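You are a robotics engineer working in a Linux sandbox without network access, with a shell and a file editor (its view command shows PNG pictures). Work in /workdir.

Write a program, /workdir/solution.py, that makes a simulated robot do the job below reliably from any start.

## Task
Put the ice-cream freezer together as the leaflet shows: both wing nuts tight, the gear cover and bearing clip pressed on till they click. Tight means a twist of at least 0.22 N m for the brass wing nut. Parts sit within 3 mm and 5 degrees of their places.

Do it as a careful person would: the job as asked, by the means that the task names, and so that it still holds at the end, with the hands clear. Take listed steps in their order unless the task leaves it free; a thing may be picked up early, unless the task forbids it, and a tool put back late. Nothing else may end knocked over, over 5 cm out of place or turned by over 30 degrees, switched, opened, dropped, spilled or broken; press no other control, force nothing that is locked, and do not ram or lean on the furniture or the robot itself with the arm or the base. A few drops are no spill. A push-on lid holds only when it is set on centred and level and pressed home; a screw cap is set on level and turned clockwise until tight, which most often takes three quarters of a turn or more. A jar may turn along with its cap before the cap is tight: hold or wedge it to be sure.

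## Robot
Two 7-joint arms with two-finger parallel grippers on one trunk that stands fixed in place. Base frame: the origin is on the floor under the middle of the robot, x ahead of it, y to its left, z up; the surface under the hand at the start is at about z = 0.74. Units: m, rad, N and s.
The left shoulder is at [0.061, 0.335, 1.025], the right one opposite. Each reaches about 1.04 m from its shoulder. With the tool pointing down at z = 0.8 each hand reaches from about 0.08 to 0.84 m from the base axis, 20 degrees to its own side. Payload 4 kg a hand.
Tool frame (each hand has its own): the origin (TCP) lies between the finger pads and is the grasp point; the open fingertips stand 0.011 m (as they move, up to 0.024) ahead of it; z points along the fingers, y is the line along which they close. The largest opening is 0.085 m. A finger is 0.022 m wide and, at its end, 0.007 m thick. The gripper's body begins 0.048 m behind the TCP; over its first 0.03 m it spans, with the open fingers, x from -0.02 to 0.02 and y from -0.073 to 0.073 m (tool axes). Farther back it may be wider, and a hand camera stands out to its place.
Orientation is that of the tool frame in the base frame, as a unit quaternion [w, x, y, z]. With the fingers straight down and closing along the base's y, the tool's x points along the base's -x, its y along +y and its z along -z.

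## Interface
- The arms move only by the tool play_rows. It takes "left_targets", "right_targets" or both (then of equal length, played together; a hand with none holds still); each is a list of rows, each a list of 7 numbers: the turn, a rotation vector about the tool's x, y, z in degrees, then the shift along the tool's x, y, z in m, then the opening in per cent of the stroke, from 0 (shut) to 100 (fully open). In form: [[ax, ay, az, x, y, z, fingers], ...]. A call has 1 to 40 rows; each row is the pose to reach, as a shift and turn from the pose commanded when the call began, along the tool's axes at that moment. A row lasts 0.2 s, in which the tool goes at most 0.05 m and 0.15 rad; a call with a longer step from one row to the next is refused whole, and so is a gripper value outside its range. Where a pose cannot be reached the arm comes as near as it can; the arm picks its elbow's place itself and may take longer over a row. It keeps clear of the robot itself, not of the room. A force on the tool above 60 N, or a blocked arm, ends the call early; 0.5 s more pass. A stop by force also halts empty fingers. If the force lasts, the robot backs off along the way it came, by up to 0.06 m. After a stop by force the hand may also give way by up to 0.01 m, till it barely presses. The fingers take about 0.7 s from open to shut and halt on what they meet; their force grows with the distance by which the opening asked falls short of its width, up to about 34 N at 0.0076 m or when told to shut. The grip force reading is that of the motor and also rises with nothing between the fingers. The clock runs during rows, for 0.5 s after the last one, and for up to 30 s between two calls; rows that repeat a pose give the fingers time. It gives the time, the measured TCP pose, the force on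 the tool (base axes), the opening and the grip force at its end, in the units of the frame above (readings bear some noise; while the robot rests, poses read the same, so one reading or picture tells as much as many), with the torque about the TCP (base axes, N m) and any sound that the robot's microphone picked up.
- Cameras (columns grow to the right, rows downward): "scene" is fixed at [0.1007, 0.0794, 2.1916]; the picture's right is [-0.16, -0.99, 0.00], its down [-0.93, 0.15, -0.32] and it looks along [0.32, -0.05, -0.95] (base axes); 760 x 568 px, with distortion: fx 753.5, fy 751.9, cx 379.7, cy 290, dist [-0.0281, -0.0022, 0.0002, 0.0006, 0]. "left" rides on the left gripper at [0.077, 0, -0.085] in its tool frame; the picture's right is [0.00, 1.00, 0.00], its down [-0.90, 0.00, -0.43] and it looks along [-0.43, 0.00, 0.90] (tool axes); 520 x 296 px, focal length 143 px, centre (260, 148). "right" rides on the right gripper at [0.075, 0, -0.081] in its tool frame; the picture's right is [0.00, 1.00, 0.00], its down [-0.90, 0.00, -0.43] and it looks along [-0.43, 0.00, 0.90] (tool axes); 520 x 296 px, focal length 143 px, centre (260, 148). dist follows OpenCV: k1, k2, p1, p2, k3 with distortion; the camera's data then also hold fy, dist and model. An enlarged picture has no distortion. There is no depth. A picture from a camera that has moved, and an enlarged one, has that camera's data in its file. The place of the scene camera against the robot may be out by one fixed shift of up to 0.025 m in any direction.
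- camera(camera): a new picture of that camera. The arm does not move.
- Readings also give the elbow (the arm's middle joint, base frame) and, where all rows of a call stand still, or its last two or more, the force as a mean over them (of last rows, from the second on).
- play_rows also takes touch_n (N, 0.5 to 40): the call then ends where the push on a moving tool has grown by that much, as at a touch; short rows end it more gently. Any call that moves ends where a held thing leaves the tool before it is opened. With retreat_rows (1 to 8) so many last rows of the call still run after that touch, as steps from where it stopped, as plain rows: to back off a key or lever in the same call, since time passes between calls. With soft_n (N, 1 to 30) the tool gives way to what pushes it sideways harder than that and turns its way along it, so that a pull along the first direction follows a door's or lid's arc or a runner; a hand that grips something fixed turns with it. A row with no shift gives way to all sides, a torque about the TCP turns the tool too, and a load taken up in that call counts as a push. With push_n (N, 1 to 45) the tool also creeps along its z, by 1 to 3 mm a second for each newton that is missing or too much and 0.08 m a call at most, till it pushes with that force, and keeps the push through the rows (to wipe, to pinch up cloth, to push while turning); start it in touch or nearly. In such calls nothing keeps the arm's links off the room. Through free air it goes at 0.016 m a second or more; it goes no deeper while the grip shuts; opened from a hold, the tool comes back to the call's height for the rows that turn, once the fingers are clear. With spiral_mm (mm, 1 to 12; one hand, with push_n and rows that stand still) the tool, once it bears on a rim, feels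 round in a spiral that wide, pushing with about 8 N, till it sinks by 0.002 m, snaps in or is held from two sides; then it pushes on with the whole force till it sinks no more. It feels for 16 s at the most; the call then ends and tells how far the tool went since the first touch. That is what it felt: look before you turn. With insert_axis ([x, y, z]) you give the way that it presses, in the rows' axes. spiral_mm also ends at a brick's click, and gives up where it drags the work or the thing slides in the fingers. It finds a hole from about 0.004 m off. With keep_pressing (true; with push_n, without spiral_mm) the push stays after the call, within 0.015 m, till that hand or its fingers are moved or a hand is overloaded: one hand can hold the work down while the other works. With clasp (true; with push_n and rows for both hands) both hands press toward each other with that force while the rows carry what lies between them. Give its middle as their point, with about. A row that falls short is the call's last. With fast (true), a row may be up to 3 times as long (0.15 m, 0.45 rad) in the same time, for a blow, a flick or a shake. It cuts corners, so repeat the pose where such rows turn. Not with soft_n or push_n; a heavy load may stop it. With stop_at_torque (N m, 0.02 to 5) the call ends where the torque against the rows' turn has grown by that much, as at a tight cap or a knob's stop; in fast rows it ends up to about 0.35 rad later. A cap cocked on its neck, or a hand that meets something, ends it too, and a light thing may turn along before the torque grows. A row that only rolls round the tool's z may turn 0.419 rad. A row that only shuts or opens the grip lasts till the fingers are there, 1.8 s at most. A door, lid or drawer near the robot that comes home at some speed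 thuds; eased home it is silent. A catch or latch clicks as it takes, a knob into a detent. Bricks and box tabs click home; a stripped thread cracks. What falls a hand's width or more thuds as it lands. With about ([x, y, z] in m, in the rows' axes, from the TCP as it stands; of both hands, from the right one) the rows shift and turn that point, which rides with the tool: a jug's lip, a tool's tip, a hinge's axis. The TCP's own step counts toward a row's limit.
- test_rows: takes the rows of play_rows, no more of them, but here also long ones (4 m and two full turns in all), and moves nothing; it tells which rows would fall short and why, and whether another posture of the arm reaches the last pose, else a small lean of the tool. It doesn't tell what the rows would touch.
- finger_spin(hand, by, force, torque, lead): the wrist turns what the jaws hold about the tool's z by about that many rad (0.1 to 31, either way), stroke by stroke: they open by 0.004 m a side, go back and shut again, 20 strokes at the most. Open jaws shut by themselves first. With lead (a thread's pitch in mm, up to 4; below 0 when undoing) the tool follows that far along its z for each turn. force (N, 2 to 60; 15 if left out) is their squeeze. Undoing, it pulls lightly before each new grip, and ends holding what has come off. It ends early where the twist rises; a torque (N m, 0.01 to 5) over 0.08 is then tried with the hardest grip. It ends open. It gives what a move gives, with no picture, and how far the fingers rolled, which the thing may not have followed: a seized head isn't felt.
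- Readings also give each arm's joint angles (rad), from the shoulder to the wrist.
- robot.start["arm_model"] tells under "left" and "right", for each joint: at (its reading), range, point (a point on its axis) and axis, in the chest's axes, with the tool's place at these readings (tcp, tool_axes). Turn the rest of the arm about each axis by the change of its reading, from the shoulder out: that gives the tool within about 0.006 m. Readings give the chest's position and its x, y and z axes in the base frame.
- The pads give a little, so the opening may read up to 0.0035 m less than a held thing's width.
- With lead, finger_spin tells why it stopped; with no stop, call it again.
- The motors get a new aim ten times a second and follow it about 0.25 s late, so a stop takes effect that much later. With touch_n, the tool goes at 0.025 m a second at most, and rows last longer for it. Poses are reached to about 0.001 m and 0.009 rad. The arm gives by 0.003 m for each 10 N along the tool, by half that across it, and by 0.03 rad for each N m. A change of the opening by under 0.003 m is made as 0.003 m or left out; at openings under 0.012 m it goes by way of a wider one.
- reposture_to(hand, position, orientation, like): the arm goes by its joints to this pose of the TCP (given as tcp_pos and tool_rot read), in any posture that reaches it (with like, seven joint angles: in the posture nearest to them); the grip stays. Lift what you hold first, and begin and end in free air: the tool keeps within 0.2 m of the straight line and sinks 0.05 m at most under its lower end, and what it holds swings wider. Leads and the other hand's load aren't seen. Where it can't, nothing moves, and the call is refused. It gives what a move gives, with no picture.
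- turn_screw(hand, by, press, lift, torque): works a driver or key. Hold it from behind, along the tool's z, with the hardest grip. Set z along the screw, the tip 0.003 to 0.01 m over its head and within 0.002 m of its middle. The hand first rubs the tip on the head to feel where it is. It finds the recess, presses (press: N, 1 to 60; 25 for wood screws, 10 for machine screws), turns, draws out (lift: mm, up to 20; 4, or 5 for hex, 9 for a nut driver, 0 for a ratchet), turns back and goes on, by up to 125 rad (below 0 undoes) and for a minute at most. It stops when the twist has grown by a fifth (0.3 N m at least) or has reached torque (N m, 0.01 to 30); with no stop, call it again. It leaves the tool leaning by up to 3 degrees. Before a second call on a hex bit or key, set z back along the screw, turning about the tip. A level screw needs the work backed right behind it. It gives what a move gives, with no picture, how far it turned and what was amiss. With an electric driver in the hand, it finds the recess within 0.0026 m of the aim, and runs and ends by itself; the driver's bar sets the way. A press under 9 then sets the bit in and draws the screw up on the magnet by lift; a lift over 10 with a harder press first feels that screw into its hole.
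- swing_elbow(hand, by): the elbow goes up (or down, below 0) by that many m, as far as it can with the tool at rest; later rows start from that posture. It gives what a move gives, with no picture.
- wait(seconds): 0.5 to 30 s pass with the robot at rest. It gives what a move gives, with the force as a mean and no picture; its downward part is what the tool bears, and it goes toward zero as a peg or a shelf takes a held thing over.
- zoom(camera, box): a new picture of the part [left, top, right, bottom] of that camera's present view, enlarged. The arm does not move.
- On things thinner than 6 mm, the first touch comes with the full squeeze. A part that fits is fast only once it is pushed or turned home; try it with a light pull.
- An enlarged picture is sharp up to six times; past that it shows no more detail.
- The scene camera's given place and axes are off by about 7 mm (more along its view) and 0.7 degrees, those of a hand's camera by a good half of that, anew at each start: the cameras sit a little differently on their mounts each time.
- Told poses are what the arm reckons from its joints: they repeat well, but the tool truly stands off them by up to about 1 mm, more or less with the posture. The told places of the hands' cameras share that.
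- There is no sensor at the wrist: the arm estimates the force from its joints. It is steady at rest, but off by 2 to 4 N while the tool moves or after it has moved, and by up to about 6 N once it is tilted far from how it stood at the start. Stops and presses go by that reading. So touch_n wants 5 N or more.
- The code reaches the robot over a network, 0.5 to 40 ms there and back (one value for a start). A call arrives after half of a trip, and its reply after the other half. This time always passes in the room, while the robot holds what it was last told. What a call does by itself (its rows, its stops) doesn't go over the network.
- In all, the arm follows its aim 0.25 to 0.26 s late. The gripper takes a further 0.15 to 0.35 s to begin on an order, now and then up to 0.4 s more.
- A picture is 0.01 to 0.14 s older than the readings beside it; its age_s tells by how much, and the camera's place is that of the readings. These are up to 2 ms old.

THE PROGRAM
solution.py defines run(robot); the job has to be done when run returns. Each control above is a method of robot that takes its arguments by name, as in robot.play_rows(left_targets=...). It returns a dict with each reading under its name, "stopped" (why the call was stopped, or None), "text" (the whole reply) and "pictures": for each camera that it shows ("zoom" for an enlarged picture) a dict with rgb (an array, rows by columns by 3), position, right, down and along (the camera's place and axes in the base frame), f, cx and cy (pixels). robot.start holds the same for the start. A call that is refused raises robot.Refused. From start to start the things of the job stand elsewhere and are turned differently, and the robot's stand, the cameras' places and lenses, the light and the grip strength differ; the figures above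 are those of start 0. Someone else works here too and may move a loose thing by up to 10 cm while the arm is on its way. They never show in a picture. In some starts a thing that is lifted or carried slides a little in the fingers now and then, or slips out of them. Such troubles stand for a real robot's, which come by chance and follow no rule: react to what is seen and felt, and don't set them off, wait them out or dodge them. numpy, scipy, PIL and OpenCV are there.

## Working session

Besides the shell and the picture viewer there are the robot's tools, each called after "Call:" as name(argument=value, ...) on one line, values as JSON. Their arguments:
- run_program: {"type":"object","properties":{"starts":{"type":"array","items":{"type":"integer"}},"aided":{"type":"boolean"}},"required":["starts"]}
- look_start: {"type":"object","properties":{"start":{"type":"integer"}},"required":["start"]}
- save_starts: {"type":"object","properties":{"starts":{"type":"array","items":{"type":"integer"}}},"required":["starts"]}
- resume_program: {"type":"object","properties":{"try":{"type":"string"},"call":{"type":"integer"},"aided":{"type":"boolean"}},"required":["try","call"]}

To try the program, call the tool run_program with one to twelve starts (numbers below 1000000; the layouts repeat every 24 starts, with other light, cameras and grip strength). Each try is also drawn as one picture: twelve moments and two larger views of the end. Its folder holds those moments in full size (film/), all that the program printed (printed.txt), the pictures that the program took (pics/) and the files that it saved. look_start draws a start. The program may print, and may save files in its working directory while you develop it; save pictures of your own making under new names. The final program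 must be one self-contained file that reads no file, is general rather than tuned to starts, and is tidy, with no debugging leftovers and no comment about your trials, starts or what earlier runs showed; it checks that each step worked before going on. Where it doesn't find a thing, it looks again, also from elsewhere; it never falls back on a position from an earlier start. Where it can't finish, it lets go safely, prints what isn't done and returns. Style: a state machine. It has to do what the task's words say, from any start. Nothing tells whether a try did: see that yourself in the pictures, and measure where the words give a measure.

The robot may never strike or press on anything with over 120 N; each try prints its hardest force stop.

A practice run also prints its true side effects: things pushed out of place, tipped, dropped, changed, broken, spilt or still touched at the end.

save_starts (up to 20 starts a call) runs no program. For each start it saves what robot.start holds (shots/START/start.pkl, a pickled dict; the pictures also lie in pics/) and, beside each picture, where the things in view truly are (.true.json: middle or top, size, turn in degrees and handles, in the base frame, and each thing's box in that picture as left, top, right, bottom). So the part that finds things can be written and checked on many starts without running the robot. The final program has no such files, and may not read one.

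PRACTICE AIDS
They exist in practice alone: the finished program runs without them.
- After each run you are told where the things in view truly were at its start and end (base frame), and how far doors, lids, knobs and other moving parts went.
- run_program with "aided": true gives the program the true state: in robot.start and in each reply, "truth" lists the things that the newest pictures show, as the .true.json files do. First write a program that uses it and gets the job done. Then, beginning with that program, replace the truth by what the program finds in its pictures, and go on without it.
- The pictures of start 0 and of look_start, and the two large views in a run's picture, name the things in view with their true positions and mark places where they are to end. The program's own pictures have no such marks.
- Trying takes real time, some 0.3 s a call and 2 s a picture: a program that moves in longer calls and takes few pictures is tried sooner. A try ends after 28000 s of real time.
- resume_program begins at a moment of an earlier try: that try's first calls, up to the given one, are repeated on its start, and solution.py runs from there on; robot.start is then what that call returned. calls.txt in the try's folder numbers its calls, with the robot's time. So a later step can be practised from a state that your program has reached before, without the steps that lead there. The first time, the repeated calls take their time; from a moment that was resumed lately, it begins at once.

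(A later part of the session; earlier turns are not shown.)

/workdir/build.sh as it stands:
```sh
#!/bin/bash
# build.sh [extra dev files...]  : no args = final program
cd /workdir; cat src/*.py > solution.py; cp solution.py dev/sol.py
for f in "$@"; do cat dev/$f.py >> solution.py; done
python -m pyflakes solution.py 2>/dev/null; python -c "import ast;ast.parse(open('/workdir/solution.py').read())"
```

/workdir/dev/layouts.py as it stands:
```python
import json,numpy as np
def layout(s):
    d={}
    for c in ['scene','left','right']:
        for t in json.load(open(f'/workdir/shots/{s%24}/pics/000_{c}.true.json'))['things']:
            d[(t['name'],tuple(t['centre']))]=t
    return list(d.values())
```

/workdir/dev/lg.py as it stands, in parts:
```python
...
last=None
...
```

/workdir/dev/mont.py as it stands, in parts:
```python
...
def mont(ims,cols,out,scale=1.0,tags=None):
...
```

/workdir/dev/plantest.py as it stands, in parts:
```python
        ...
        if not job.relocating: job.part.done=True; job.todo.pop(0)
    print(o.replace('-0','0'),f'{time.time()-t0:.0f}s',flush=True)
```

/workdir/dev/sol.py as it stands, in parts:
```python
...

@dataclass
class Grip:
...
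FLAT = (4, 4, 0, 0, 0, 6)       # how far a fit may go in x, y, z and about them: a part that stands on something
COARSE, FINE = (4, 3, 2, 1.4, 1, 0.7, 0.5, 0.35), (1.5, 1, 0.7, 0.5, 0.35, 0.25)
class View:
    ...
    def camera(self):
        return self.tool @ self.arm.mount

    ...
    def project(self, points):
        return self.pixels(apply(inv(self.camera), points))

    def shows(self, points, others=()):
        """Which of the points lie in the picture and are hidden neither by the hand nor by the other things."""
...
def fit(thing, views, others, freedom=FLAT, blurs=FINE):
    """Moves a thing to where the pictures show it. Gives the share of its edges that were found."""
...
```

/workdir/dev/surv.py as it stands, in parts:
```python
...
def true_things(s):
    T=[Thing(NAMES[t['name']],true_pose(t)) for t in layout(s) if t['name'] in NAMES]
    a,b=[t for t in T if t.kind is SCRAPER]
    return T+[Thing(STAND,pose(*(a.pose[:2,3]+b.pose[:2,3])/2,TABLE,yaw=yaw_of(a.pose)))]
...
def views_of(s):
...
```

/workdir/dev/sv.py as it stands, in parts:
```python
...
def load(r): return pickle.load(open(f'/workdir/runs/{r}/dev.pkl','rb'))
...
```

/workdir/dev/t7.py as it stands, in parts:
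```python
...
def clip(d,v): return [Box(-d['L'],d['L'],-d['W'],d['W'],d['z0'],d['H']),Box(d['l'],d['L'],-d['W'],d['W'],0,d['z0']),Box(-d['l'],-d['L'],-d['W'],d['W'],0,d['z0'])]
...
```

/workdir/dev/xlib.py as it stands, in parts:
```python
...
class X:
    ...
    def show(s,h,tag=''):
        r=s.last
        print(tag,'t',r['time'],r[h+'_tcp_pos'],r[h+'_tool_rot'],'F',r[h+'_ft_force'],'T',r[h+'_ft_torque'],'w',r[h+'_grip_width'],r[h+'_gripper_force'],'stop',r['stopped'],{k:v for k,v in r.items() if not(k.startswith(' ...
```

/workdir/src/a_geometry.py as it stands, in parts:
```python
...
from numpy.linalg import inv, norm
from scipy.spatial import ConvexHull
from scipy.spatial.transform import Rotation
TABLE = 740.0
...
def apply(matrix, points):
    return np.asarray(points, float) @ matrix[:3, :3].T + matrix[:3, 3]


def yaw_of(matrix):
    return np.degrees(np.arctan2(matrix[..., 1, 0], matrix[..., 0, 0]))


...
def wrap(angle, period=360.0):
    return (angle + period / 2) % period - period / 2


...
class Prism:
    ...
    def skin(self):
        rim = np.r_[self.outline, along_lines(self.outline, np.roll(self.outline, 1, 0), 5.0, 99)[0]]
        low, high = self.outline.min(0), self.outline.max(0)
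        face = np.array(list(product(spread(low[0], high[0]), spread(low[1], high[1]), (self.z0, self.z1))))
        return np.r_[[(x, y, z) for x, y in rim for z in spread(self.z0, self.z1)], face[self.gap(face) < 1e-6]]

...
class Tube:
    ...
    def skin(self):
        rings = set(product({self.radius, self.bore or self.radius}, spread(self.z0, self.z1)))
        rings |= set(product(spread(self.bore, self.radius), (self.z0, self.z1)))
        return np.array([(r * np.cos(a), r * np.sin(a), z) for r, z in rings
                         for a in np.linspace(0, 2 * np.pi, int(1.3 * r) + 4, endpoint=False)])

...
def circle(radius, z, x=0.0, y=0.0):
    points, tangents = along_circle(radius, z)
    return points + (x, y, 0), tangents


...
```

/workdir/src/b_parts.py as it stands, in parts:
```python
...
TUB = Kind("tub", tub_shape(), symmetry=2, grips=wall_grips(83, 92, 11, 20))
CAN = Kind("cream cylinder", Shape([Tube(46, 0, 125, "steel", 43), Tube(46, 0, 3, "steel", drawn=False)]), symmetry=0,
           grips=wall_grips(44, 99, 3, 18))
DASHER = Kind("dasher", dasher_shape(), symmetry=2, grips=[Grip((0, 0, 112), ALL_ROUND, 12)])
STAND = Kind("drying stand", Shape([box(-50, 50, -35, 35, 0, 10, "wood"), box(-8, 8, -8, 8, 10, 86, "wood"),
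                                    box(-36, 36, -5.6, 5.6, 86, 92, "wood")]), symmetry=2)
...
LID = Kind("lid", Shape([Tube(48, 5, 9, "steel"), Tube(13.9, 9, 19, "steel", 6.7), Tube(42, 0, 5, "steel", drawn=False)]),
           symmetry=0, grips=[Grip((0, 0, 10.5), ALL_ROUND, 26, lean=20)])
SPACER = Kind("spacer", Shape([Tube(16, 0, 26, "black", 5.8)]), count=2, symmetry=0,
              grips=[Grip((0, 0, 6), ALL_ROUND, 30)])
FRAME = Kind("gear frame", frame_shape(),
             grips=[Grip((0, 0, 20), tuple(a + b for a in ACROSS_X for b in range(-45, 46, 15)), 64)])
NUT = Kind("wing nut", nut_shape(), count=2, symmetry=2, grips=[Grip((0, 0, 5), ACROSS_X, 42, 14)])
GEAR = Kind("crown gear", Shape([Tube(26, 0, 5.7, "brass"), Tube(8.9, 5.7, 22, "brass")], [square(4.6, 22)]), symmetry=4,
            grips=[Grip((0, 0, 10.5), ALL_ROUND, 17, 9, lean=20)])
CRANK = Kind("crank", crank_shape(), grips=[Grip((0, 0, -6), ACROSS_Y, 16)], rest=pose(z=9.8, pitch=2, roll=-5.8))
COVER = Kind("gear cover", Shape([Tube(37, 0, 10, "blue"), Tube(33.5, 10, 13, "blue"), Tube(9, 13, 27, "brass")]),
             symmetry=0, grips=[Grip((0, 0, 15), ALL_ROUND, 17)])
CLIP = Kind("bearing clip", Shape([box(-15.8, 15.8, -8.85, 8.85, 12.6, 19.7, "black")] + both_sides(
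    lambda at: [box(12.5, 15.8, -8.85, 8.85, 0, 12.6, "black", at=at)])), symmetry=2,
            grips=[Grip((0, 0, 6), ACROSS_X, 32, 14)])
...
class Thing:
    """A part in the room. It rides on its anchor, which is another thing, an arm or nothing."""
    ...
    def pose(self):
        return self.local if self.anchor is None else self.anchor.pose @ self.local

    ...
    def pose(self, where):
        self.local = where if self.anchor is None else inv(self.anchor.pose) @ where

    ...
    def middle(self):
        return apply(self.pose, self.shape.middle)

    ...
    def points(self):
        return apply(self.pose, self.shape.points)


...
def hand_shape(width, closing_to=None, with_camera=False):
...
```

View /workdir/pics/m.png

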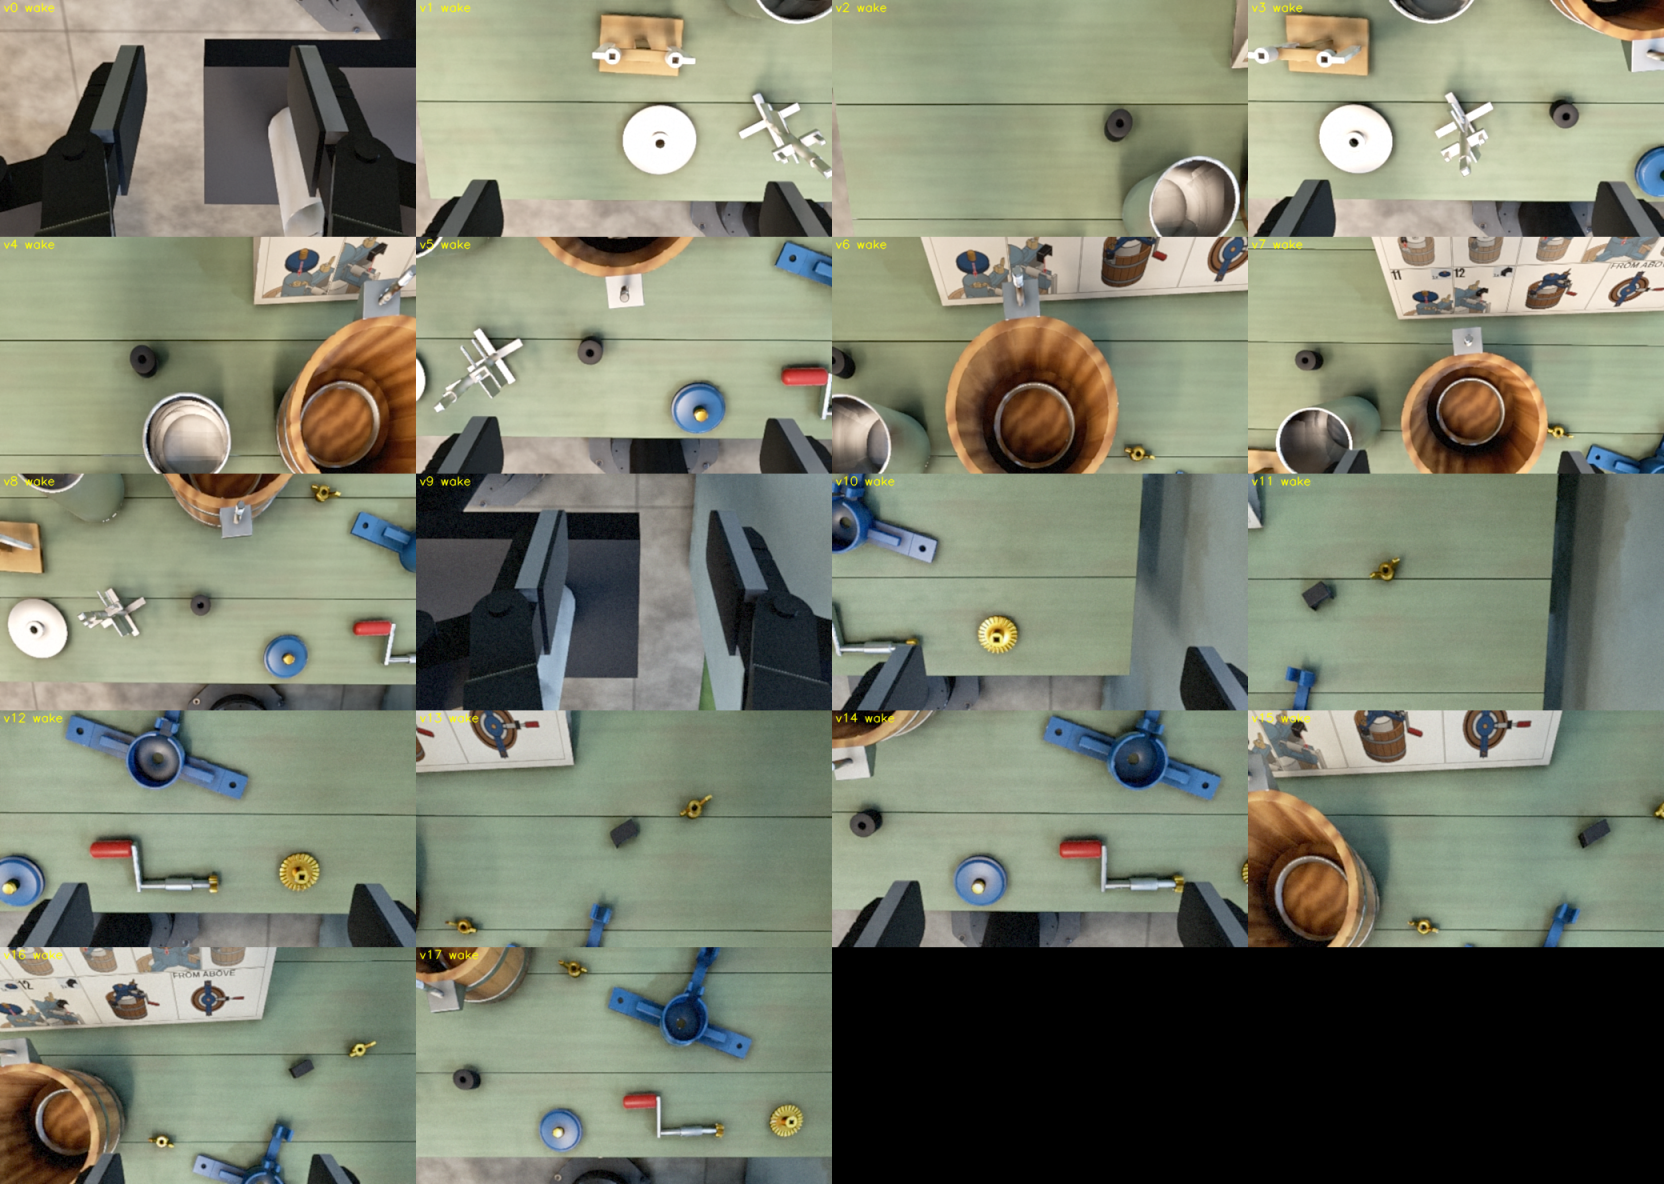

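```bash
cd /workdir && sed -i 's/^@dataclass$/@dataclass(eq=False)/' src/*.py && ./build.sh && python /tmp/b.py
```

```text
24 left 0.85 [-0.3  1.   5.8]
24 right 0.81 [ 5.9 -1.   0.1]
24 [105. 118.  97.] [139. 155. 131.] [105. 128. 111.] [147. 171. 152.]
26 left 0.83 [ 4.5 -1.4 -2.3]
26 right 0.81 [ 2.4 -2.6 -5.9]
26 [113. 120.  84.] [166. 174. 135.] [ 99. 115.  91.] [119. 135. 109.]
31 left 0.86 [-2.7  1.9 -2.8]
31 right 0.82 [-0.5  0.7 -1.4]
31 [77. 85. 61.] [127. 139. 107.] [102. 116.  90.] [135. 154. 120.]
32 left 0.83 [ 4.2  1.3 -4.8]
32 right 0.85 [-0.5 -4.4 -0.5]
32 [104. 115.  91.] [144. 155. 127.] [114. 129. 104.] [150. 164. 136.]
33 left 0.85 [-2.5 -1.9 -1. ]
33 right 0.82 [ 0.6  4.5 -3.9]
33 [ 96. 107.  78.] [133. 139. 107.] [85. 90. 70.] [104. 112.  84.]
38 left 0.84 [-1.4 -1.2  0.1]
38 right 0.85 [ 2.2  0.5 -6.5]
38 [136. 149. 110.] [195. 201. 164.] [108. 124.  93.] [144. 152. 120.]
39 left 0.84 [ 5.1  0.8 -6.6]
39 right 0.8 [-1.6 -2.4 -6.9]
39 [101. 113.  84.] [140. 153. 119.] [ 93. 113.  89.] [140. 161. 129.]
40 left 0.86 [ 0.2 -1.8  3.1]
40 right 0.85 [-2.6  0.1  2.5]
40 [105. 115.  87.] [155. 164. 130.] [103. 113.  83.] [131. 143. 106.]
41 left 0.84 [0.9 2.8 2.6]
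41 right 0.82 [-5.6 -0.6  5.4]
41 [130. 139. 107.] [170. 174. 145.] [103. 114.  89.] [146. 153. 123.]
44 left 0.84 [-0.8 -0.8 -0.6]
44 right 0.85 [ 0.4 -1.8 -4.3]
44 [129. 137. 102.] [178. 183. 148.] [121. 134. 102.] [153. 160. 127.]
46 left 0.83 [-0.1 -0.4  3.2]
46 right 0.8 [-4.3 -0.9  5.7]
46 [80. 90. 65.] [133. 145. 107.] [78. 93. 72.] [109. 127. 100.]
47 left 0.85 [ 0.6 -1.3 -2.5]
47 right 0.83 [-4.2 -2.9  1.9]
47 [103. 116.  90.] [142. 155. 126.] [ 90. 105.  85.] [125. 141. 119.]
```

View /workdir/pics/m.png

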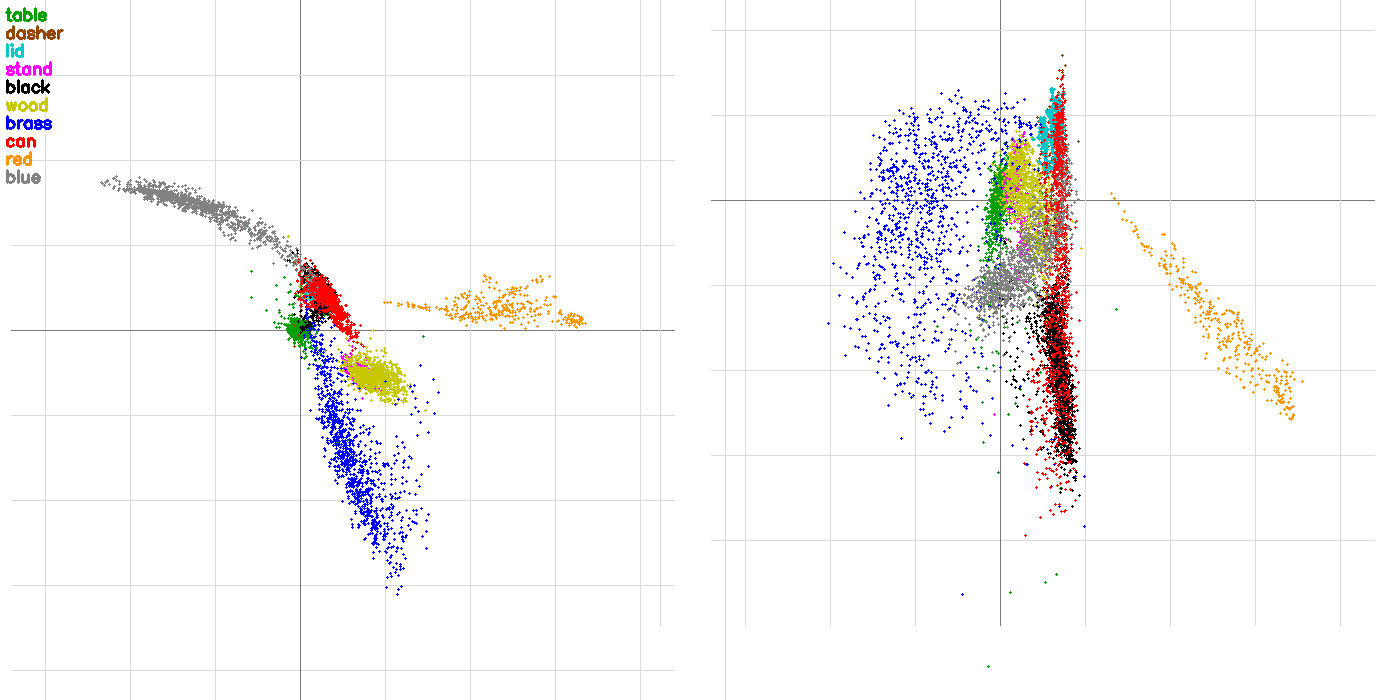

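```bash
cd /workdir && cat > src/e_search.py <<'E'


# ------------------------------------------------------------------------------------------------------------ search

# The hue of each material: log(red / green) and log(blue / green), less those of the table.
HUES = {"table": (0, 0), "steel": (0.14, 0.2), "blue": (-0.3, 0.6), "wood": (0.42, -0.25), "brass": (0.2, -0.6),
        "red": (1.0, 0.1)}
MATERIALS = [*HUES, "black"]
CELL = 2.0
MAP_X, MAP_Y = np.arange(330, 980, CELL), np.arange(-680, 760, CELL)


def draw_hull(image, pixels, value):
    cv2.fillConvexPoly(image, cv2.convexHull(np.clip(np.round(pixels), -9999, 9999).astype(np.int32)), value)


def materials_in(view):
    """For each pixel, which of the materials it may show."""
    tones = np.log(cv2.GaussianBlur(view.rgb.astype(np.float32), (0, 0), 0.8) + 8)
    tones = np.dstack([tones[..., 0] - tones[..., 1], tones[..., 2] - tones[..., 1], tones[..., 1]])
    green = (tones[..., 0] < -0.01) & (tones[..., 1] < -0.08) & (tones[..., 1] > -0.45)
    tones -= np.median(tones[green], axis=0) if green.any() else 0
    nearest = np.argmin([norm(tones[..., :2] - np.float32(hue), axis=2) for hue in HUES.values()], axis=0)
    shown = {name: nearest == index for index, name in enumerate(HUES)}
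    shown["black"] = shown["steel"] & (tones[..., 2] < -0.45)
    return np.dstack([shown[name] for name in MATERIALS]).astype(np.float32)


def template(shape, rest):
    """How a part looks from above: offsets in cells, heights, materials and weights. It has a margin of table."""
    half = int(shape.size / CELL) + 30
    heights, materials = np.zeros((2, 2 * half + 1, 2 * half + 1), np.float32)
    clouds = [(apply(rest @ solid.at, solid.skin()), solid.colour) for solid in shape.solids]
    for cloud, colour in sorted(clouds, key=lambda pair: pair[0][:, 2].max()):
        draw_hull(heights, cloud[:, 1::-1] / CELL + half, cloud[:, 2].max())
        draw_hull(materials, cloud[:, 1::-1] / CELL + half, MATERIALS.index(colour))
    distance, nearest = distance_transform_edt(heights == 0, return_indices=True)
    cells = np.argwhere((distance == 0) | (distance > 1) & (distance < 4.5))
    materials = materials[tuple(cells.T)].astype(int)
    shares = np.sqrt(np.bincount(materials))
    shares[0] = shares[1:].sum()
    weights = (shares / shares.sum())[materials] / np.bincount(materials)[materials]
    return cells - half, 8 * np.round(heights[tuple(nearest)][tuple(cells.T)] / 8), materials, weights


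class Search:
    """Finds parts on the table: the pictures are laid over each other at the heights of a part's top faces."""

    def __init__(self, views, known):
        self.views, self.known = views, []
        self.materials = [materials_in(view) for view in views]
        self.open = [np.ones(view.rgb.shape[:2], np.float32) for view in views]
        for view, mask in zip(views, self.open):
            for solid in hand_shape(round(view.width)).solids[:4]:
                draw_hull(mask, view.project(apply(view.tool @ solid.at, solid.corners)), 0)
        for thing in known:
            self.add(thing)

    def add(self, thing):
        self.known.append(thing)
        for view, mask in zip(self.views, self.open):
            for solid in thing.shape.solids:
                draw_hull(mask, view.project(apply(thing.pose @ solid.at, solid.skin())), 0)

    def layer(self, height, material):
        """A map of how surely the material is seen at that height over the table."""
        total = np.zeros((len(MAP_X), len(MAP_Y), 2), np.float32)
        cell_to_room = np.array([[0, CELL, MAP_X[0]], [CELL, 0, MAP_Y[0]], [0, 0, TABLE + height], [0, 0, 1]])
        for view, materials, mask in zip(self.views, self.materials, self.open):
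            lens = np.array([[view.focal, 0, view.centre[0]], [0, view.focal, view.centre[1]], [0, 0, 1]])
            x, y, z = view.camera[:3, 3]
            steep = np.outer(*(np.exp(-(offset / (z - TABLE - height) / 0.35) ** 2) for offset in (MAP_X - x, MAP_Y - y)))
            total += steep[..., None] * cv2.warpPerspective(
                np.dstack([materials[..., material] * mask, mask]), lens @ inv(view.camera)[:3] @ cell_to_room,
                total.shape[1::-1], flags=cv2.INTER_LINEAR | cv2.WARP_INVERSE_MAP)
        return total[..., 0] / (total[..., 1] + 0.002)

    def likely_places(self, kind, rest, count=3):
        """The best matches of a part's template, as pairs of score and pose."""
        cells, heights, materials, weights = template(kind.shape, rest)
        layers = {key: self.layer(*key) for key in set(zip(heights, materials))}
        yaws = np.arange(0, 360 / kind.symmetry, np.clip(300 / kind.shape.size, 4, 15)) if kind.symmetry else [0]
        half, scores = int(norm(cells, axis=1).max()) + 1, []
        for yaw in yaws:
            spots = np.round(cells @ pose(yaw=yaw)[:2, :2].T).astype(int) + half
            inner = outer = 0
            for (height, material), layer in layers.items():
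                kernel, chosen = np.zeros((2 * half + 1, 2 * half + 1), np.float32), (heights == height) & (materials == material)
                np.add.at(kernel, tuple(spots[chosen].T), 2 * weights[chosen])
                match = cv2.filter2D(layer, -1, kernel, borderType=cv2.BORDER_CONSTANT)
                inner, outer = (inner + match, outer) if material else (inner, outer + match)
            scores.append(inner * outer)
        best, turn, places = np.max(scores, axis=0), np.argmax(scores, axis=0), []
        for _ in range(count):
            i, j = np.unravel_index(best.argmax(), best.shape)
            places.append((best[i, j], pose(MAP_X[i], MAP_Y[j], TABLE, yaw=yaws[turn[i, j]]) @ rest))
            cv2.circle(best, (int(j), int(i)), 10, 0, -1)
        return places

    def nearest_views(self, thing):
        seeing = [view for view in self.views if view.shows(thing.points[::20], self.known).mean() > 0.5]
        return sorted(seeing, key=lambda view: norm(view.camera[:2, 3] - thing.middle[:2]))[:3]

    def find(self, kind):
        """One more part of this kind, or None."""
        found = []
        for score, where in self.likely_places(kind, kind.rest):
            thing = Thing(kind, where)
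            share = fit(thing, self.nearest_views(thing), self.known, FLAT, COARSE[1:-1])
            found.append((score * share, score, share, thing))
        return sorted(found, key=lambda item: -item[0])
E
sed -i 's/^from scipy.spatial import ConvexHull/from scipy.ndimage import distance_transform_edt\nfrom scipy.spatial import ConvexHull/' src/a_geometry.py; sed -i 's/"white"/"steel"/g' src/b_parts.py; ./build.sh && cat > dev/dettest.py <<'E'
from surv import *
import time
for s in eval(sys.argv[1]):
    V=views_of(s); T=true_things(s); t0=time.time(); S=Search(V,[]); o=f'{s}:'
    for k in (TUB,CAN,STAND,DASHER,FRAME,LID,CRANK,COVER,GEAR,SPACER,SPACER,CLIP,NUT,NUT):
        F=S.find(k); th=F[0][3]; t=min([t for t in T if t.kind is k],key=lambda t:norm(t.middle-th.middle))
        e=norm(t.pose[:2,3]-th.pose[:2,3]); a=wrap(yaw_of(t.pose)-yaw_of(th.pose),360/k.symmetry) if k.symmetry else 0
        other=[f for f in F[1:] if min(norm(f[3].middle-u.middle) for u in T if u.kind is k)>15]
        o+=f" {k.name.split()[-1][:3]} {F[0][1]*100:.0f}/{F[0][2]*100:.0f}"+(f"({other[0][1]*100:.0f}/{other[0][2]*100:.0f})" if other and other[0][0]>.1 else '')+(f' **{e:.0f}mm {a:.0f}d**' if e>4 or abs(a)>6 else '')
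        S.add(th)
    print(o,f'{time.time()-t0:.0f}s',flush=True)
E
cd dev; (python dettest.py "STARTS[:6]" > /tmp/o1 2>&1 & python dettest.py "STARTS[6:]" > /tmp/o2 2>&1; wait); cat /tmp/o1 /tmp/o2
```

```text
24: tub 64/63(39/36) cyl 92/74 sta 83/67(56/46) das 51/72 fra 80/63(53/19) lid 96/74 cra 75/60(39/30) cov 76/53 gea 81/65(33/37) spa 87/65(60/38) spa 82/48(60/38) cli 90/62(61/25) **4mm 1d** nut 80/60(35/32) nut 69/59(35/32) 39s
26: tub 62/73(36/34) cyl 95/70 sta 74/59(52/42) das 54/68 fra 73/62 lid 97/67 cra 76/60(40/27) cov 63/60 **4mm 0d** gea 83/74(36/33) **4mm -1d** spa 85/65(54/36) spa 78/66(54/36) cli 86/63 **4mm -0d** nut 80/57(31/36) **4mm 1d** nut 63/60(31/36) 39s
31: tub 61/77(36/39) cyl 91/70(58/18) sta 75/64(53/44) das 52/73 fra 72/62 lid 96/76 cra 74/58(41/27) cov 85/50 gea 81/71(35/38) **3mm -11d** spa 83/79(54/34) spa 82/78(54/34) cli 86/62(59/18) nut 72/60 nut 70/58 38s
32: tub 72/69 cyl 95/71 sta 74/61(52/40) das 53/66 fra 85/63(53/29) lid 97/78 cra 66/61(39/31) cov 86/59 gea 87/74(34/37) spa 83/63(61/35) spa 67/60(61/35) cli 91/60(36/30) nut 81/61 nut 75/64 35s
33: tub 29/69 cyl 85/69 sta 79/68 das 57/75 fra 52/49 **1mm -180d** lid 96/79 cra 79/63(38/37) cov 85/60 gea 41/79 spa 83/76(57/36) spa 85/66(57/36) cli 86/63 nut 39/71(27/48) nut 27/48 **191mm -61d** 34s
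38: tub 65/72(39/34) cyl 96/68 sta 70/52(48/38) das 54/69 fra 68/71(52/21) lid 97/68 cra 64/67(38/33) cov 82/67 gea 51/81(27/39) spa 79/72(53/35) spa 57/72(53/35) cli 82/71(38/32) nut 57/78(27/40) nut 50/76(27/40) 36s
39: tub 61/61 cyl 95/73 sta 72/58(49/36) das 52/71 fra 77/61 **4mm -0d** lid 97/71 cra 69/58(39/26) **5mm -0d** cov 59/58 **5mm 0d** gea 86/58(34/30) **5mm -7d** spa 81/76(51/35) spa 48/75(51/35) cli 83/57 nut 72/51 **5mm -0d** nut 54/55 **5mm 1d** 38s
40: tub 62/76 cyl 94/72 sta 81/69(56/43) das 56/76 fra 23/19 **299mm -111d** lid 97/78 cra 80/53(37/38) **8mm -4d** cov 14/30 **164mm 0d** gea 25/32 **123mm -16d** spa 82/79 spa 31/24 **373mm 0d** cli 35/32 **500mm 49d** nut 58/76(31/33) nut 22/42 **102mm 49d** 39s
41: tub 66/73 cyl 92/72 sta 76/66(55/41) das 50/68 fra 81/61(47/29) lid 96/75 cra 70/53(40/26) cov 86/46 gea 68/74(31/38) spa 80/78(54/35) spa 79/78(54/35) cli 84/65(48/27) nut 51/61(33/39) nut 24/67(33/39) 38s
44: tub 65/77(41/27) cyl 95/63 sta 73/56(50/39) das 57/67 fra 69/68(52/21) lid 96/70 cra 71/61(38/29) cov 85/55 gea 65/68(29/39) spa 79/74(56/35) spa 80/72(56/35) cli 87/58 nut 73/74(31/40) nut 65/68(31/40) 35s
46: tub 55/71 cyl 80/69 sta 70/62(52/40) das 63/68 fra 76/56 lid 98/68 cra 73/54 cov 83/48 gea 69/74(31/38) spa 77/73(54/31) spa 78/66(54/31) cli 83/54(46/26) nut 78/56 nut 61/55 36s
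47: tub 57/80 cyl 78/74(47/23) sta 75/66(52/47) das 62/75 fra 82/69(55/26) lid 96/80(47/21) cra 67/63(41/32) cov 75/62 gea 92/80(36/41) spa 86/77(58/36) spa 79/78(58/36) cli 90/69(53/26) nut 74/67(27/38) nut 66/72(27/38) 36s
```

```bash
cd /workdir/dev && cat > cls.py <<'E'
from surv import *
PAL=np.array([(40,90,40),(255,255,255),(0,80,255),(170,90,20),(255,230,0),(255,0,0),(0,0,0)],np.uint8)
def paint(v):
    m=materials_in(v); return PAL[np.where(m[...,6]>0,6,m[...,:6].argmax(2))]
if __name__=='__main__':
    ims=[]
    for s,ids in eval(sys.argv[1]):
        V=views_of(s)
        for i in ids: ims+=[V[i].rgb,paint(V[i])]
    mont(ims,4,'/workdir/pics/m.png',0.7)
E
python cls.py "[(40,(10,11,12,13)),(33,(10,11,12,13))]"
```

```text
(no output)
```

View /workdir/pics/m.png

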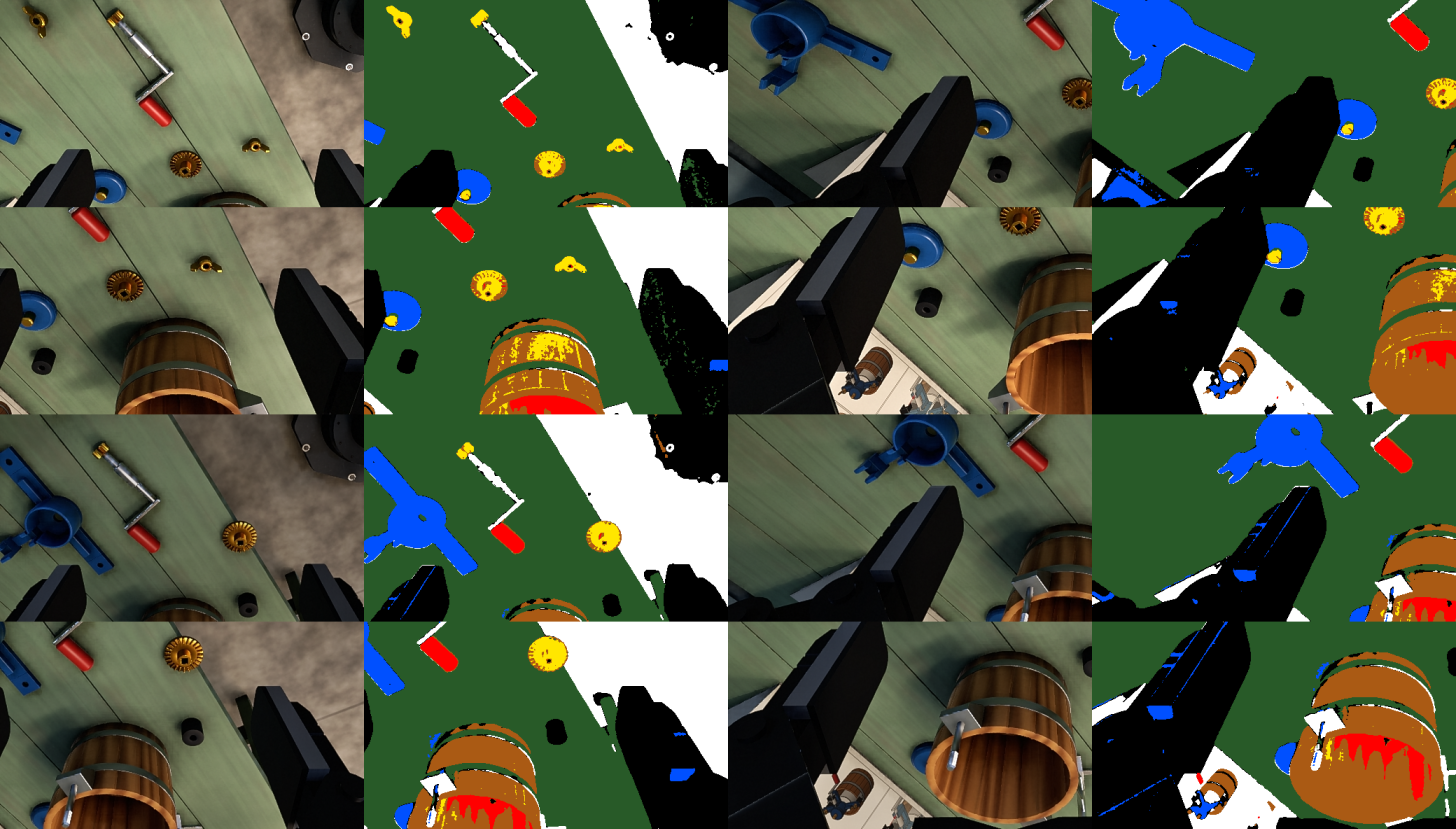

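```bash
cd /workdir && for s in 33 40; do python dev/lg.py 009_start$s 0 99 '^r ' 200 | cut -c1-200; done; python - <<'E'
import pickle,numpy as np
for s in (9,16,0,2,7,8):
    S=pickle.load(open(f'/workdir/shots/{s}/start.pkl','rb')); print(s,S['right_tcp_pos'],S['right_joint angles'],S['left_tcp_pos'],S['left_joint angles'])
print([ (np.round(j['range'],2)) for j in S['arm_model']['right']['joints']] if 'joints' in S['arm_model']['right'] else S['arm_model']['right'].keys())
E
```

```text
2 r 38r  (410.5 -379.4 1079.6 -124.7 0.4 0) e(10.5 70.6 -0.4) F(0 -2 1) Tz-0.02 w85.1  {right hand out of reach, approached as far as the arm can: row 15 (row 15: joint 6, 7 at its end (1 is at the sh
5 r 26r  (409.4 -377.8 1078.5 -123.9 0.5 0.3) e(9.4 72.2 -1.5) F(1 -0 1) Tz-0.04 w85.1  {right hand out of reach, approached as far as the arm can: row 3 (row 3: joint 6, 7 at its end (1 is at the sho
9 r 26r  (408.4 -377.4 1077.5 -123.4 0.6 0.2) e(8.4 72.6 -2.5) F(1) Tz-0.04 w85.1  {right hand out of reach, approached as far as the arm can: row 3 (row 3: joint 6, 7 at its end (1 is at the shoulder
13 r 26r  (406.1 -375.2 1076.4 -122.4 0.6 0.8) e(6.1 74.8 -3.6) F(0 -1 0) Tz0.09 w85.1  {right hand out of reach, approached as far as the arm can: row 3 (row 3: joint 6, 7 at its end (1 is at the sho
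17 r 26r  (404.6 -374.2 1075.0 -121.8 0.6 0.8) e(4.6 75.8 -5.0) F(0 -0 0) Tz-0.08 w85.1  {right hand out of reach, approached as far as the arm can: row 3 (row 3: joint 6, 7 at its end (1 is at the sh
20 r 26r  (403.4 -372.9 1073.6 -121.0 1.0 1.1) e(3.4 77.1 -6.4) F(2 1 0) Tz-0.02 w85.1  {right hand out of reach, approached as far as the arm can: row 3 (row 3: joint 6, 7 at its end (1 is at the sho
24 r 2r  (403.7 -373.0 1073.5 -121.0 1.0 1.1) e(0.3 -0.1 -0.1) F(0 -0 1) Tz-0.02 w45.2  
26 r 26r  (404.2 -372.1 1072.4 -120.5 1.0 1.1) e(-194.7 77.9 -47.6) F(-1 -2 2) Tz0.01 w85.1  {right hand out of reach, approached as far as the arm can: row 2 (row 2: joint 6, 7 at its end (1 is at th
29 r 26r  (404.2 -371.5 1072.8 -120.5 1.0 1.0) e(-194.7 -101.5 -47.2) F(-1 -2 2) Tz-0.01 w85.1  {right hand out of reach, approached as far as the arm can: row 2 (row 2: joint 6, 7 at its end (1 is at
32 r 26r  (404.1 -368.6 1072.1 -120.0 1.1 1.6) e(-194.8 -278.6 -47.9) F(0 -2 1) Tz-0.01 w85.1  {right hand out of reach, approached as far as the arm can: row 2 (row 2: joint 6, 7 at its end (1 is at 
35 r 26r  (405.0 -366.4 1071.3 -119.5 1.1 1.6) e(-331.7 -246.4 -8.7) F(-1 -3 2) Tz0.16 w85.1  {right hand out of reach, approached as far as the arm can: row 2 (row 2: joint 6, 7 at its end (1 is at t
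37 r 25r  (404.3 -361.7 1071.1 -118.2 1.1 1.6) e(-54.6 -241.7 -48.9) F(-1 -1 0) Tz0.04 w85.1  {right hand out of reach, approached as far as the arm can: row 3 (row 3: joint 6, 7 at its end (1 is at t
39 r 25r  (403.4 -361.3 1069.6 -117.7 1.1 1.6) e(3.4 88.7 -10.4) F(-1 -2 0) Tz0.07 w85.1  {right hand out of reach, approached as far as the arm can: row 3 (row 3: joint 6, 7 at its end (1 is at the s
2 r 38r  (411.8 -376.4 1069.2 -122.9 0.1 0.2) e(11.8 73.6 -10.8) F(2 0 1) Tz0.06 w85.2  {right hand out of reach, approached as far as the arm can: row 15 (row 15: joint 6, 7 at its end (1 is at the s
5 r 26r  (411.1 -375.6 1068.4 -122.5 0.4 0.4) e(11.1 74.4 -11.6) F(0 -1 1) Tz0.18 w85.2  {right hand out of reach, approached as far as the arm can: row 3 (row 3: joint 6, 7 at its end (1 is at the sh
9 r 26r  (409.4 -374.4 1067.4 -121.5 0.5 0.4) e(9.4 75.6 -12.6) F(1 -1 1) Tz0.00 w85.2  {right hand out of reach, approached as far as the arm can: row 3 (row 3: joint 6, 7 at its end (1 is at the sho
13 r 26r  (407.1 -373.2 1065.5 -121.0 0.5 0.5) e(7.1 76.8 -14.5) F(2 -1 2) Tz0.06 w85.2  {right hand out of reach, approached as far as the arm can: row 3 (row 3: joint 6, 7 at its end (1 is at the sh
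17 r 26r  (406.5 -371.6 1064.4 -120.0 0.7 1.1) e(6.5 78.4 -15.6) F(1 -1 1) Tz0.09 w85.2  {right hand out of reach, approached as far as the arm can: row 3 (row 3: joint 6, 7 at its end (1 is at the sh
20 r 25r  (405.3 -371.3 1063.6 -119.5 0.7 1.1) e(5.3 78.7 -16.4) F(1 -1 1) Tz0.03 w85.2  {right hand out of reach, approached as far as the arm can: row 3 (row 3: joint 6, 7 at its end (1 is at the sh
24 r 2r  (405.3 -371.3 1063.7 -119.5 0.7 1.1) e(0 0 0.1) F(2 -0 1) Tz0.06 w45.3  
26 r 25r  (404.4 -370.3 1062.8 -119.1 1.0 1.2) e(-194.5 79.7 -57.2) F(2 -1 1) Tz0.12 w85.2  {right hand out of reach, approached as far as the arm can: row 2 (row 2: joint 6, 7 at its end (1 is at the
29 r 25r  (405.3 -368.9 1062.9 -118.6 1.0 1.3) e(-193.6 -98.9 -57.1) F(1 -1 0) Tz0.18 w85.2  {right hand out of reach, approached as far as the arm can: row 2 (row 2: joint 6, 7 at its end (1 is at th
32 r 25r  (405.1 -366.4 1062.6 -118.2 0.8 1.6) e(-193.8 -276.4 -57.4) F(0 -0 0) Tz0.22 w85.2  {right hand out of reach, approached as far as the arm can: row 2 (row 2: joint 6, 7 at its end (1 is at t
35 r 26r  (406.7 -364.2 1061.9 -117.8 0.8 1.6) e(-330.0 -244.2 -18.1) F(-0 -0 0) Tz0.12 w85.2  {right hand out of reach, approached as far as the arm can: row 2 (row 2: joint 6, 7 at its end (1 is at 
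37 r 25r  (405.2 -360.1 1061.8 -117.1 0.8 1.6) e(-53.7 -240.1 -58.2) F(1 -2 0) Tz0.12 w85.2  {right hand out of reach, approached as far as the arm can: row 3 (row 3: joint 6, 7 at its end (1 is at th
39 r 25r  (405.0 -359.1 1060.8 -116.5 0.8 1.6) e(5.0 90.9 -19.2) F(0 -1 0) Tz0.09 w85.2  {right hand out of reach, approached as far as the arm can: row 3 (row 3: joint 6, 7 at its end (1 is at the sh
9 [0.4236, -0.3413, 1.1185] [2.033, -0.548, 1.41, 1.527, 0.546, 1.689, 2.562] [0.4517, 0.0874, 1.0419] [0.267, 0.41, -0.436, 1.396, 0.173, 1.374, 2.436]
16 [0.3899, -0.2443, 1.1262] [-0.834, 0.412, -1.593, 1.51, 0.414, 1.634, 2.409] [0.5408, 0.0534, 1.1125] [0.421, 0.637, -0.257, 0.766, 0.154, 1.752, 2.541]
0 [0.4954, -0.2238, 1.0576] [-0.389, 0.524, -1.051, 1.388, 0.45, 1.482, 2.501] [0.4474, 0.1067, 1.1247] [0.26, 0.351, -0.405, 1.206, 0.136, 1.611, 2.503]
2 [0.4129, -0.2031, 1.0797] [-0.545, 0.379, -1.257, 1.553, 0.361, 1.471, 2.412] [0.4898, 0.2355, 1.0235] [-0.127, 0.38, -0.494, 1.51, 0.185, 1.299, 2.754]
7 [0.4279, -0.1679, 1.0776] [-0.202, 0.323, -0.853, 1.484, 0.243, 1.445, 2.487] [0.423, 0.1816, 1.0982] [0.045, 0.216, -0.435, 1.466, 0.093, 1.478, 2.662]
8 [0.4792, -0.3633, 1.107] [0.731, 0.421, 1.269, 1.395, -0.4, 1.606, -2.644] [0.4737, 0.5611, 1.0586] [-0.108, 0.433, 0.648, 1.333, -0.258, 1.459, -2.403]
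dict_keys(['at', 'range', 'point', 'axis', 'slides', 'tcp', 'tool_axes'])
```

```bash
cd /workdir
python - <<'E'
import pickle,numpy as np
for r in ('008_start10','008_start3','008_start4'):
    D=pickle.load(open(f'/workdir/runs/{r}/dev.pkl','rb')); last={}
    for i,v in enumerate(D['views']):
        for t in v['truth']:
            if t['name'] in('blue gear cover','black bearing clip'):
                c=(tuple(t['centre']),t['yaw'],t['tilt'])
                if last.get(t['name'])!=c: print(r,i,v['call'],v['state'],t['name'],c,v['tool'][:3,3].round())
                last[t['name']]=c
E
python dev/lg.py 008_start10 325 400 '.' 150 | sed -n '1,22p'
```

```text
008_start10 0 4 wake blue gear cover ((0.811, -0.034, 0.754), 179.0, 0) [ 400.  450. 1080.]
008_start10 0 4 wake black bearing clip ((0.553, -0.211, 0.75), -167.0, 0) [ 400.  450. 1080.]
008_start10 99 335 approach blue gear cover ((0.811, 0.029, 0.755), 179.0, 0) [805. -41. 811.]
008_start10 100 340 grasp blue gear cover ((0.811, 0.047, 0.754), 179.0, 0) [808. -39. 781.]
008_start10 106 363 grasp black bearing clip ((0.553, -0.211, 0.75), -166.0, 1) [ 552. -206.  771.]
008_start10 107 366 carry black bearing clip ((0.623, 0.075, 0.964), -96.0, 1) [618.  75. 985.]
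008_start10 108 368 insert black bearing clip ((0.672, 0.062, 0.957), -101.0, 0) [667.  63. 977.]
008_start10 109 377 check black bearing clip ((0.672, 0.062, 0.91), -101.0, 11) [667.  64. 941.]
008_start3 0 4 wake blue gear cover ((0.799, 0.163, 0.754), 161.0, 0) [ 400.  450. 1080.]
008_start3 0 4 wake black bearing clip ((0.81, 0.0, 0.75), 111.0, 0) [ 400.  450. 1080.]
008_start3 100 335 grasp blue gear cover ((0.799, 0.164, 0.755), 161.0, 0) [792. 166. 782.]
008_start4 0 4 wake blue gear cover ((0.718, -0.119, 0.754), -103.0, 0) [ 400.  450. 1080.]
008_start4 0 4 wake black bearing clip ((0.81, -0.197, 0.75), -177.0, 0) [ 400.  450. 1080.]
008_start4 100 334 grasp blue gear cover ((0.718, -0.119, 0.755), -103.0, 0) [ 716. -120.  779.]
008_start4 101 337 carry blue gear cover ((0.55, 0.019, 0.965), -77.0, 0) [548.  17. 990.]
008_start4 102 339 insert blue gear cover ((0.602, 0.064, 0.962), -77.0, 0) [600.  62. 987.]
008_start4 103 348 check blue gear cover ((0.598, 0.064, 0.944), -80.0, 1) [597.  62. 989.]
325 l 6r t (644.0 70.6 945.4 -1.7 0.5 0) e(-1.5 1.9 -2.1) F(-3 2 -1) Tz-0.19 w16.0  
326 l 9r t (643.8 70.4 938.6 -2.4 0.6 -0.4) e(-1.7 1.7 5.1) F(1 -2 -2) Tz-0.17 w16.0 TOUCH
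327 == release crank
328 l 2r  (644.3 70.4 938.6 -1.6 0.1 -0.3) e(0.6 -0.1 -0.2) F(1 -1 -1) Tz-0.15 w32.0  
329 l 5r  (644.2 70.9 977.9 -1.5 0.1 -0.3) e(-0.1 0.5 -0.7) F(0 -2 -2) Tz-0.15 w32.0  
329 == check crank
331 l 4r  (601.4 44.2 989.1 -1.6 0.1 -0.3) e(0.2 -0.3 0.2) F(1 -2 -2) Tz-0.17 w32.0  
332 FIT#71 crank [97, 98] share 0.31 d(-0.8 -7.5 -13.8 0 0.1 -0.6) (644.4 61.6 909.1 -2.9 0.1 0) TRUE (702 41 750) yaw -98 tilt 14
332 == choose gear cover
332 PLAN right  gear cover cost 3.0 (805.8 -42.7 781.3 59.0 -25.0 0) -> (571.1 64.8 969.2 42.7 -25.0 0) cpu 0.1
332 == approach gear cover
333 l 17r  (399.5 449.8 1080.0 -0.2 0 -0.1) e(-0.5 -0.2 0) F(2 -2 -3) Tz-0.10 w32.0  
334 r 27r  (804.8 -41.4 810.6 59.3 -25.0 -0.2) e(-1.0 1.3 -0.7) F(0 2 -0) Tz0.14 w32.4  
335 FIT#72 gear cover [99] share 0.17 d(-2.3 -3.9 0 0) (813.3 -30.1 740.0 179.0) TRUE (811 29 740) yaw 179 tilt 0
335 == grasp gear cover
336 r 2r  (808.1 -39.2 802.7 58.8 -24.9 0.2) e(0 -0.4 0.1) F(0 1 -2) Tz0.04 w32.8  
337 r 3r t (808.9 -38.8 789.4 58.8 -24.9 0.2) e(0.8 0 0.1) F(-0 1 -2) Tz0.07 w32.4  
338 r 3r t (808.1 -38.5 782.0 59.0 -25.1 -0.4) e(0 0.3 0.7) F(0 1 -1) Tz0.08 w32.4  
339 r 2r  (807.7 -38.9 781.1 59.0 -25.1 -0.4) e(-0.4 -0.4 -0.9) F(1 2 -2) Tz0.17 w0  
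340 FIT#73 gear cover [100] share 0.07 d(1.0 -3.1 0 0) (812.4 -26.9 740.0 179.0) TRUE (811 47 740) yaw 179 tilt 0
340 == carry gear cover
341 r 6r  (807.4 -39.1 806.3 59.0 -25.1 -0.4) e(-0.3 -0.2 0.2) F(0 2 -3) Tz-0.10 w0  
```

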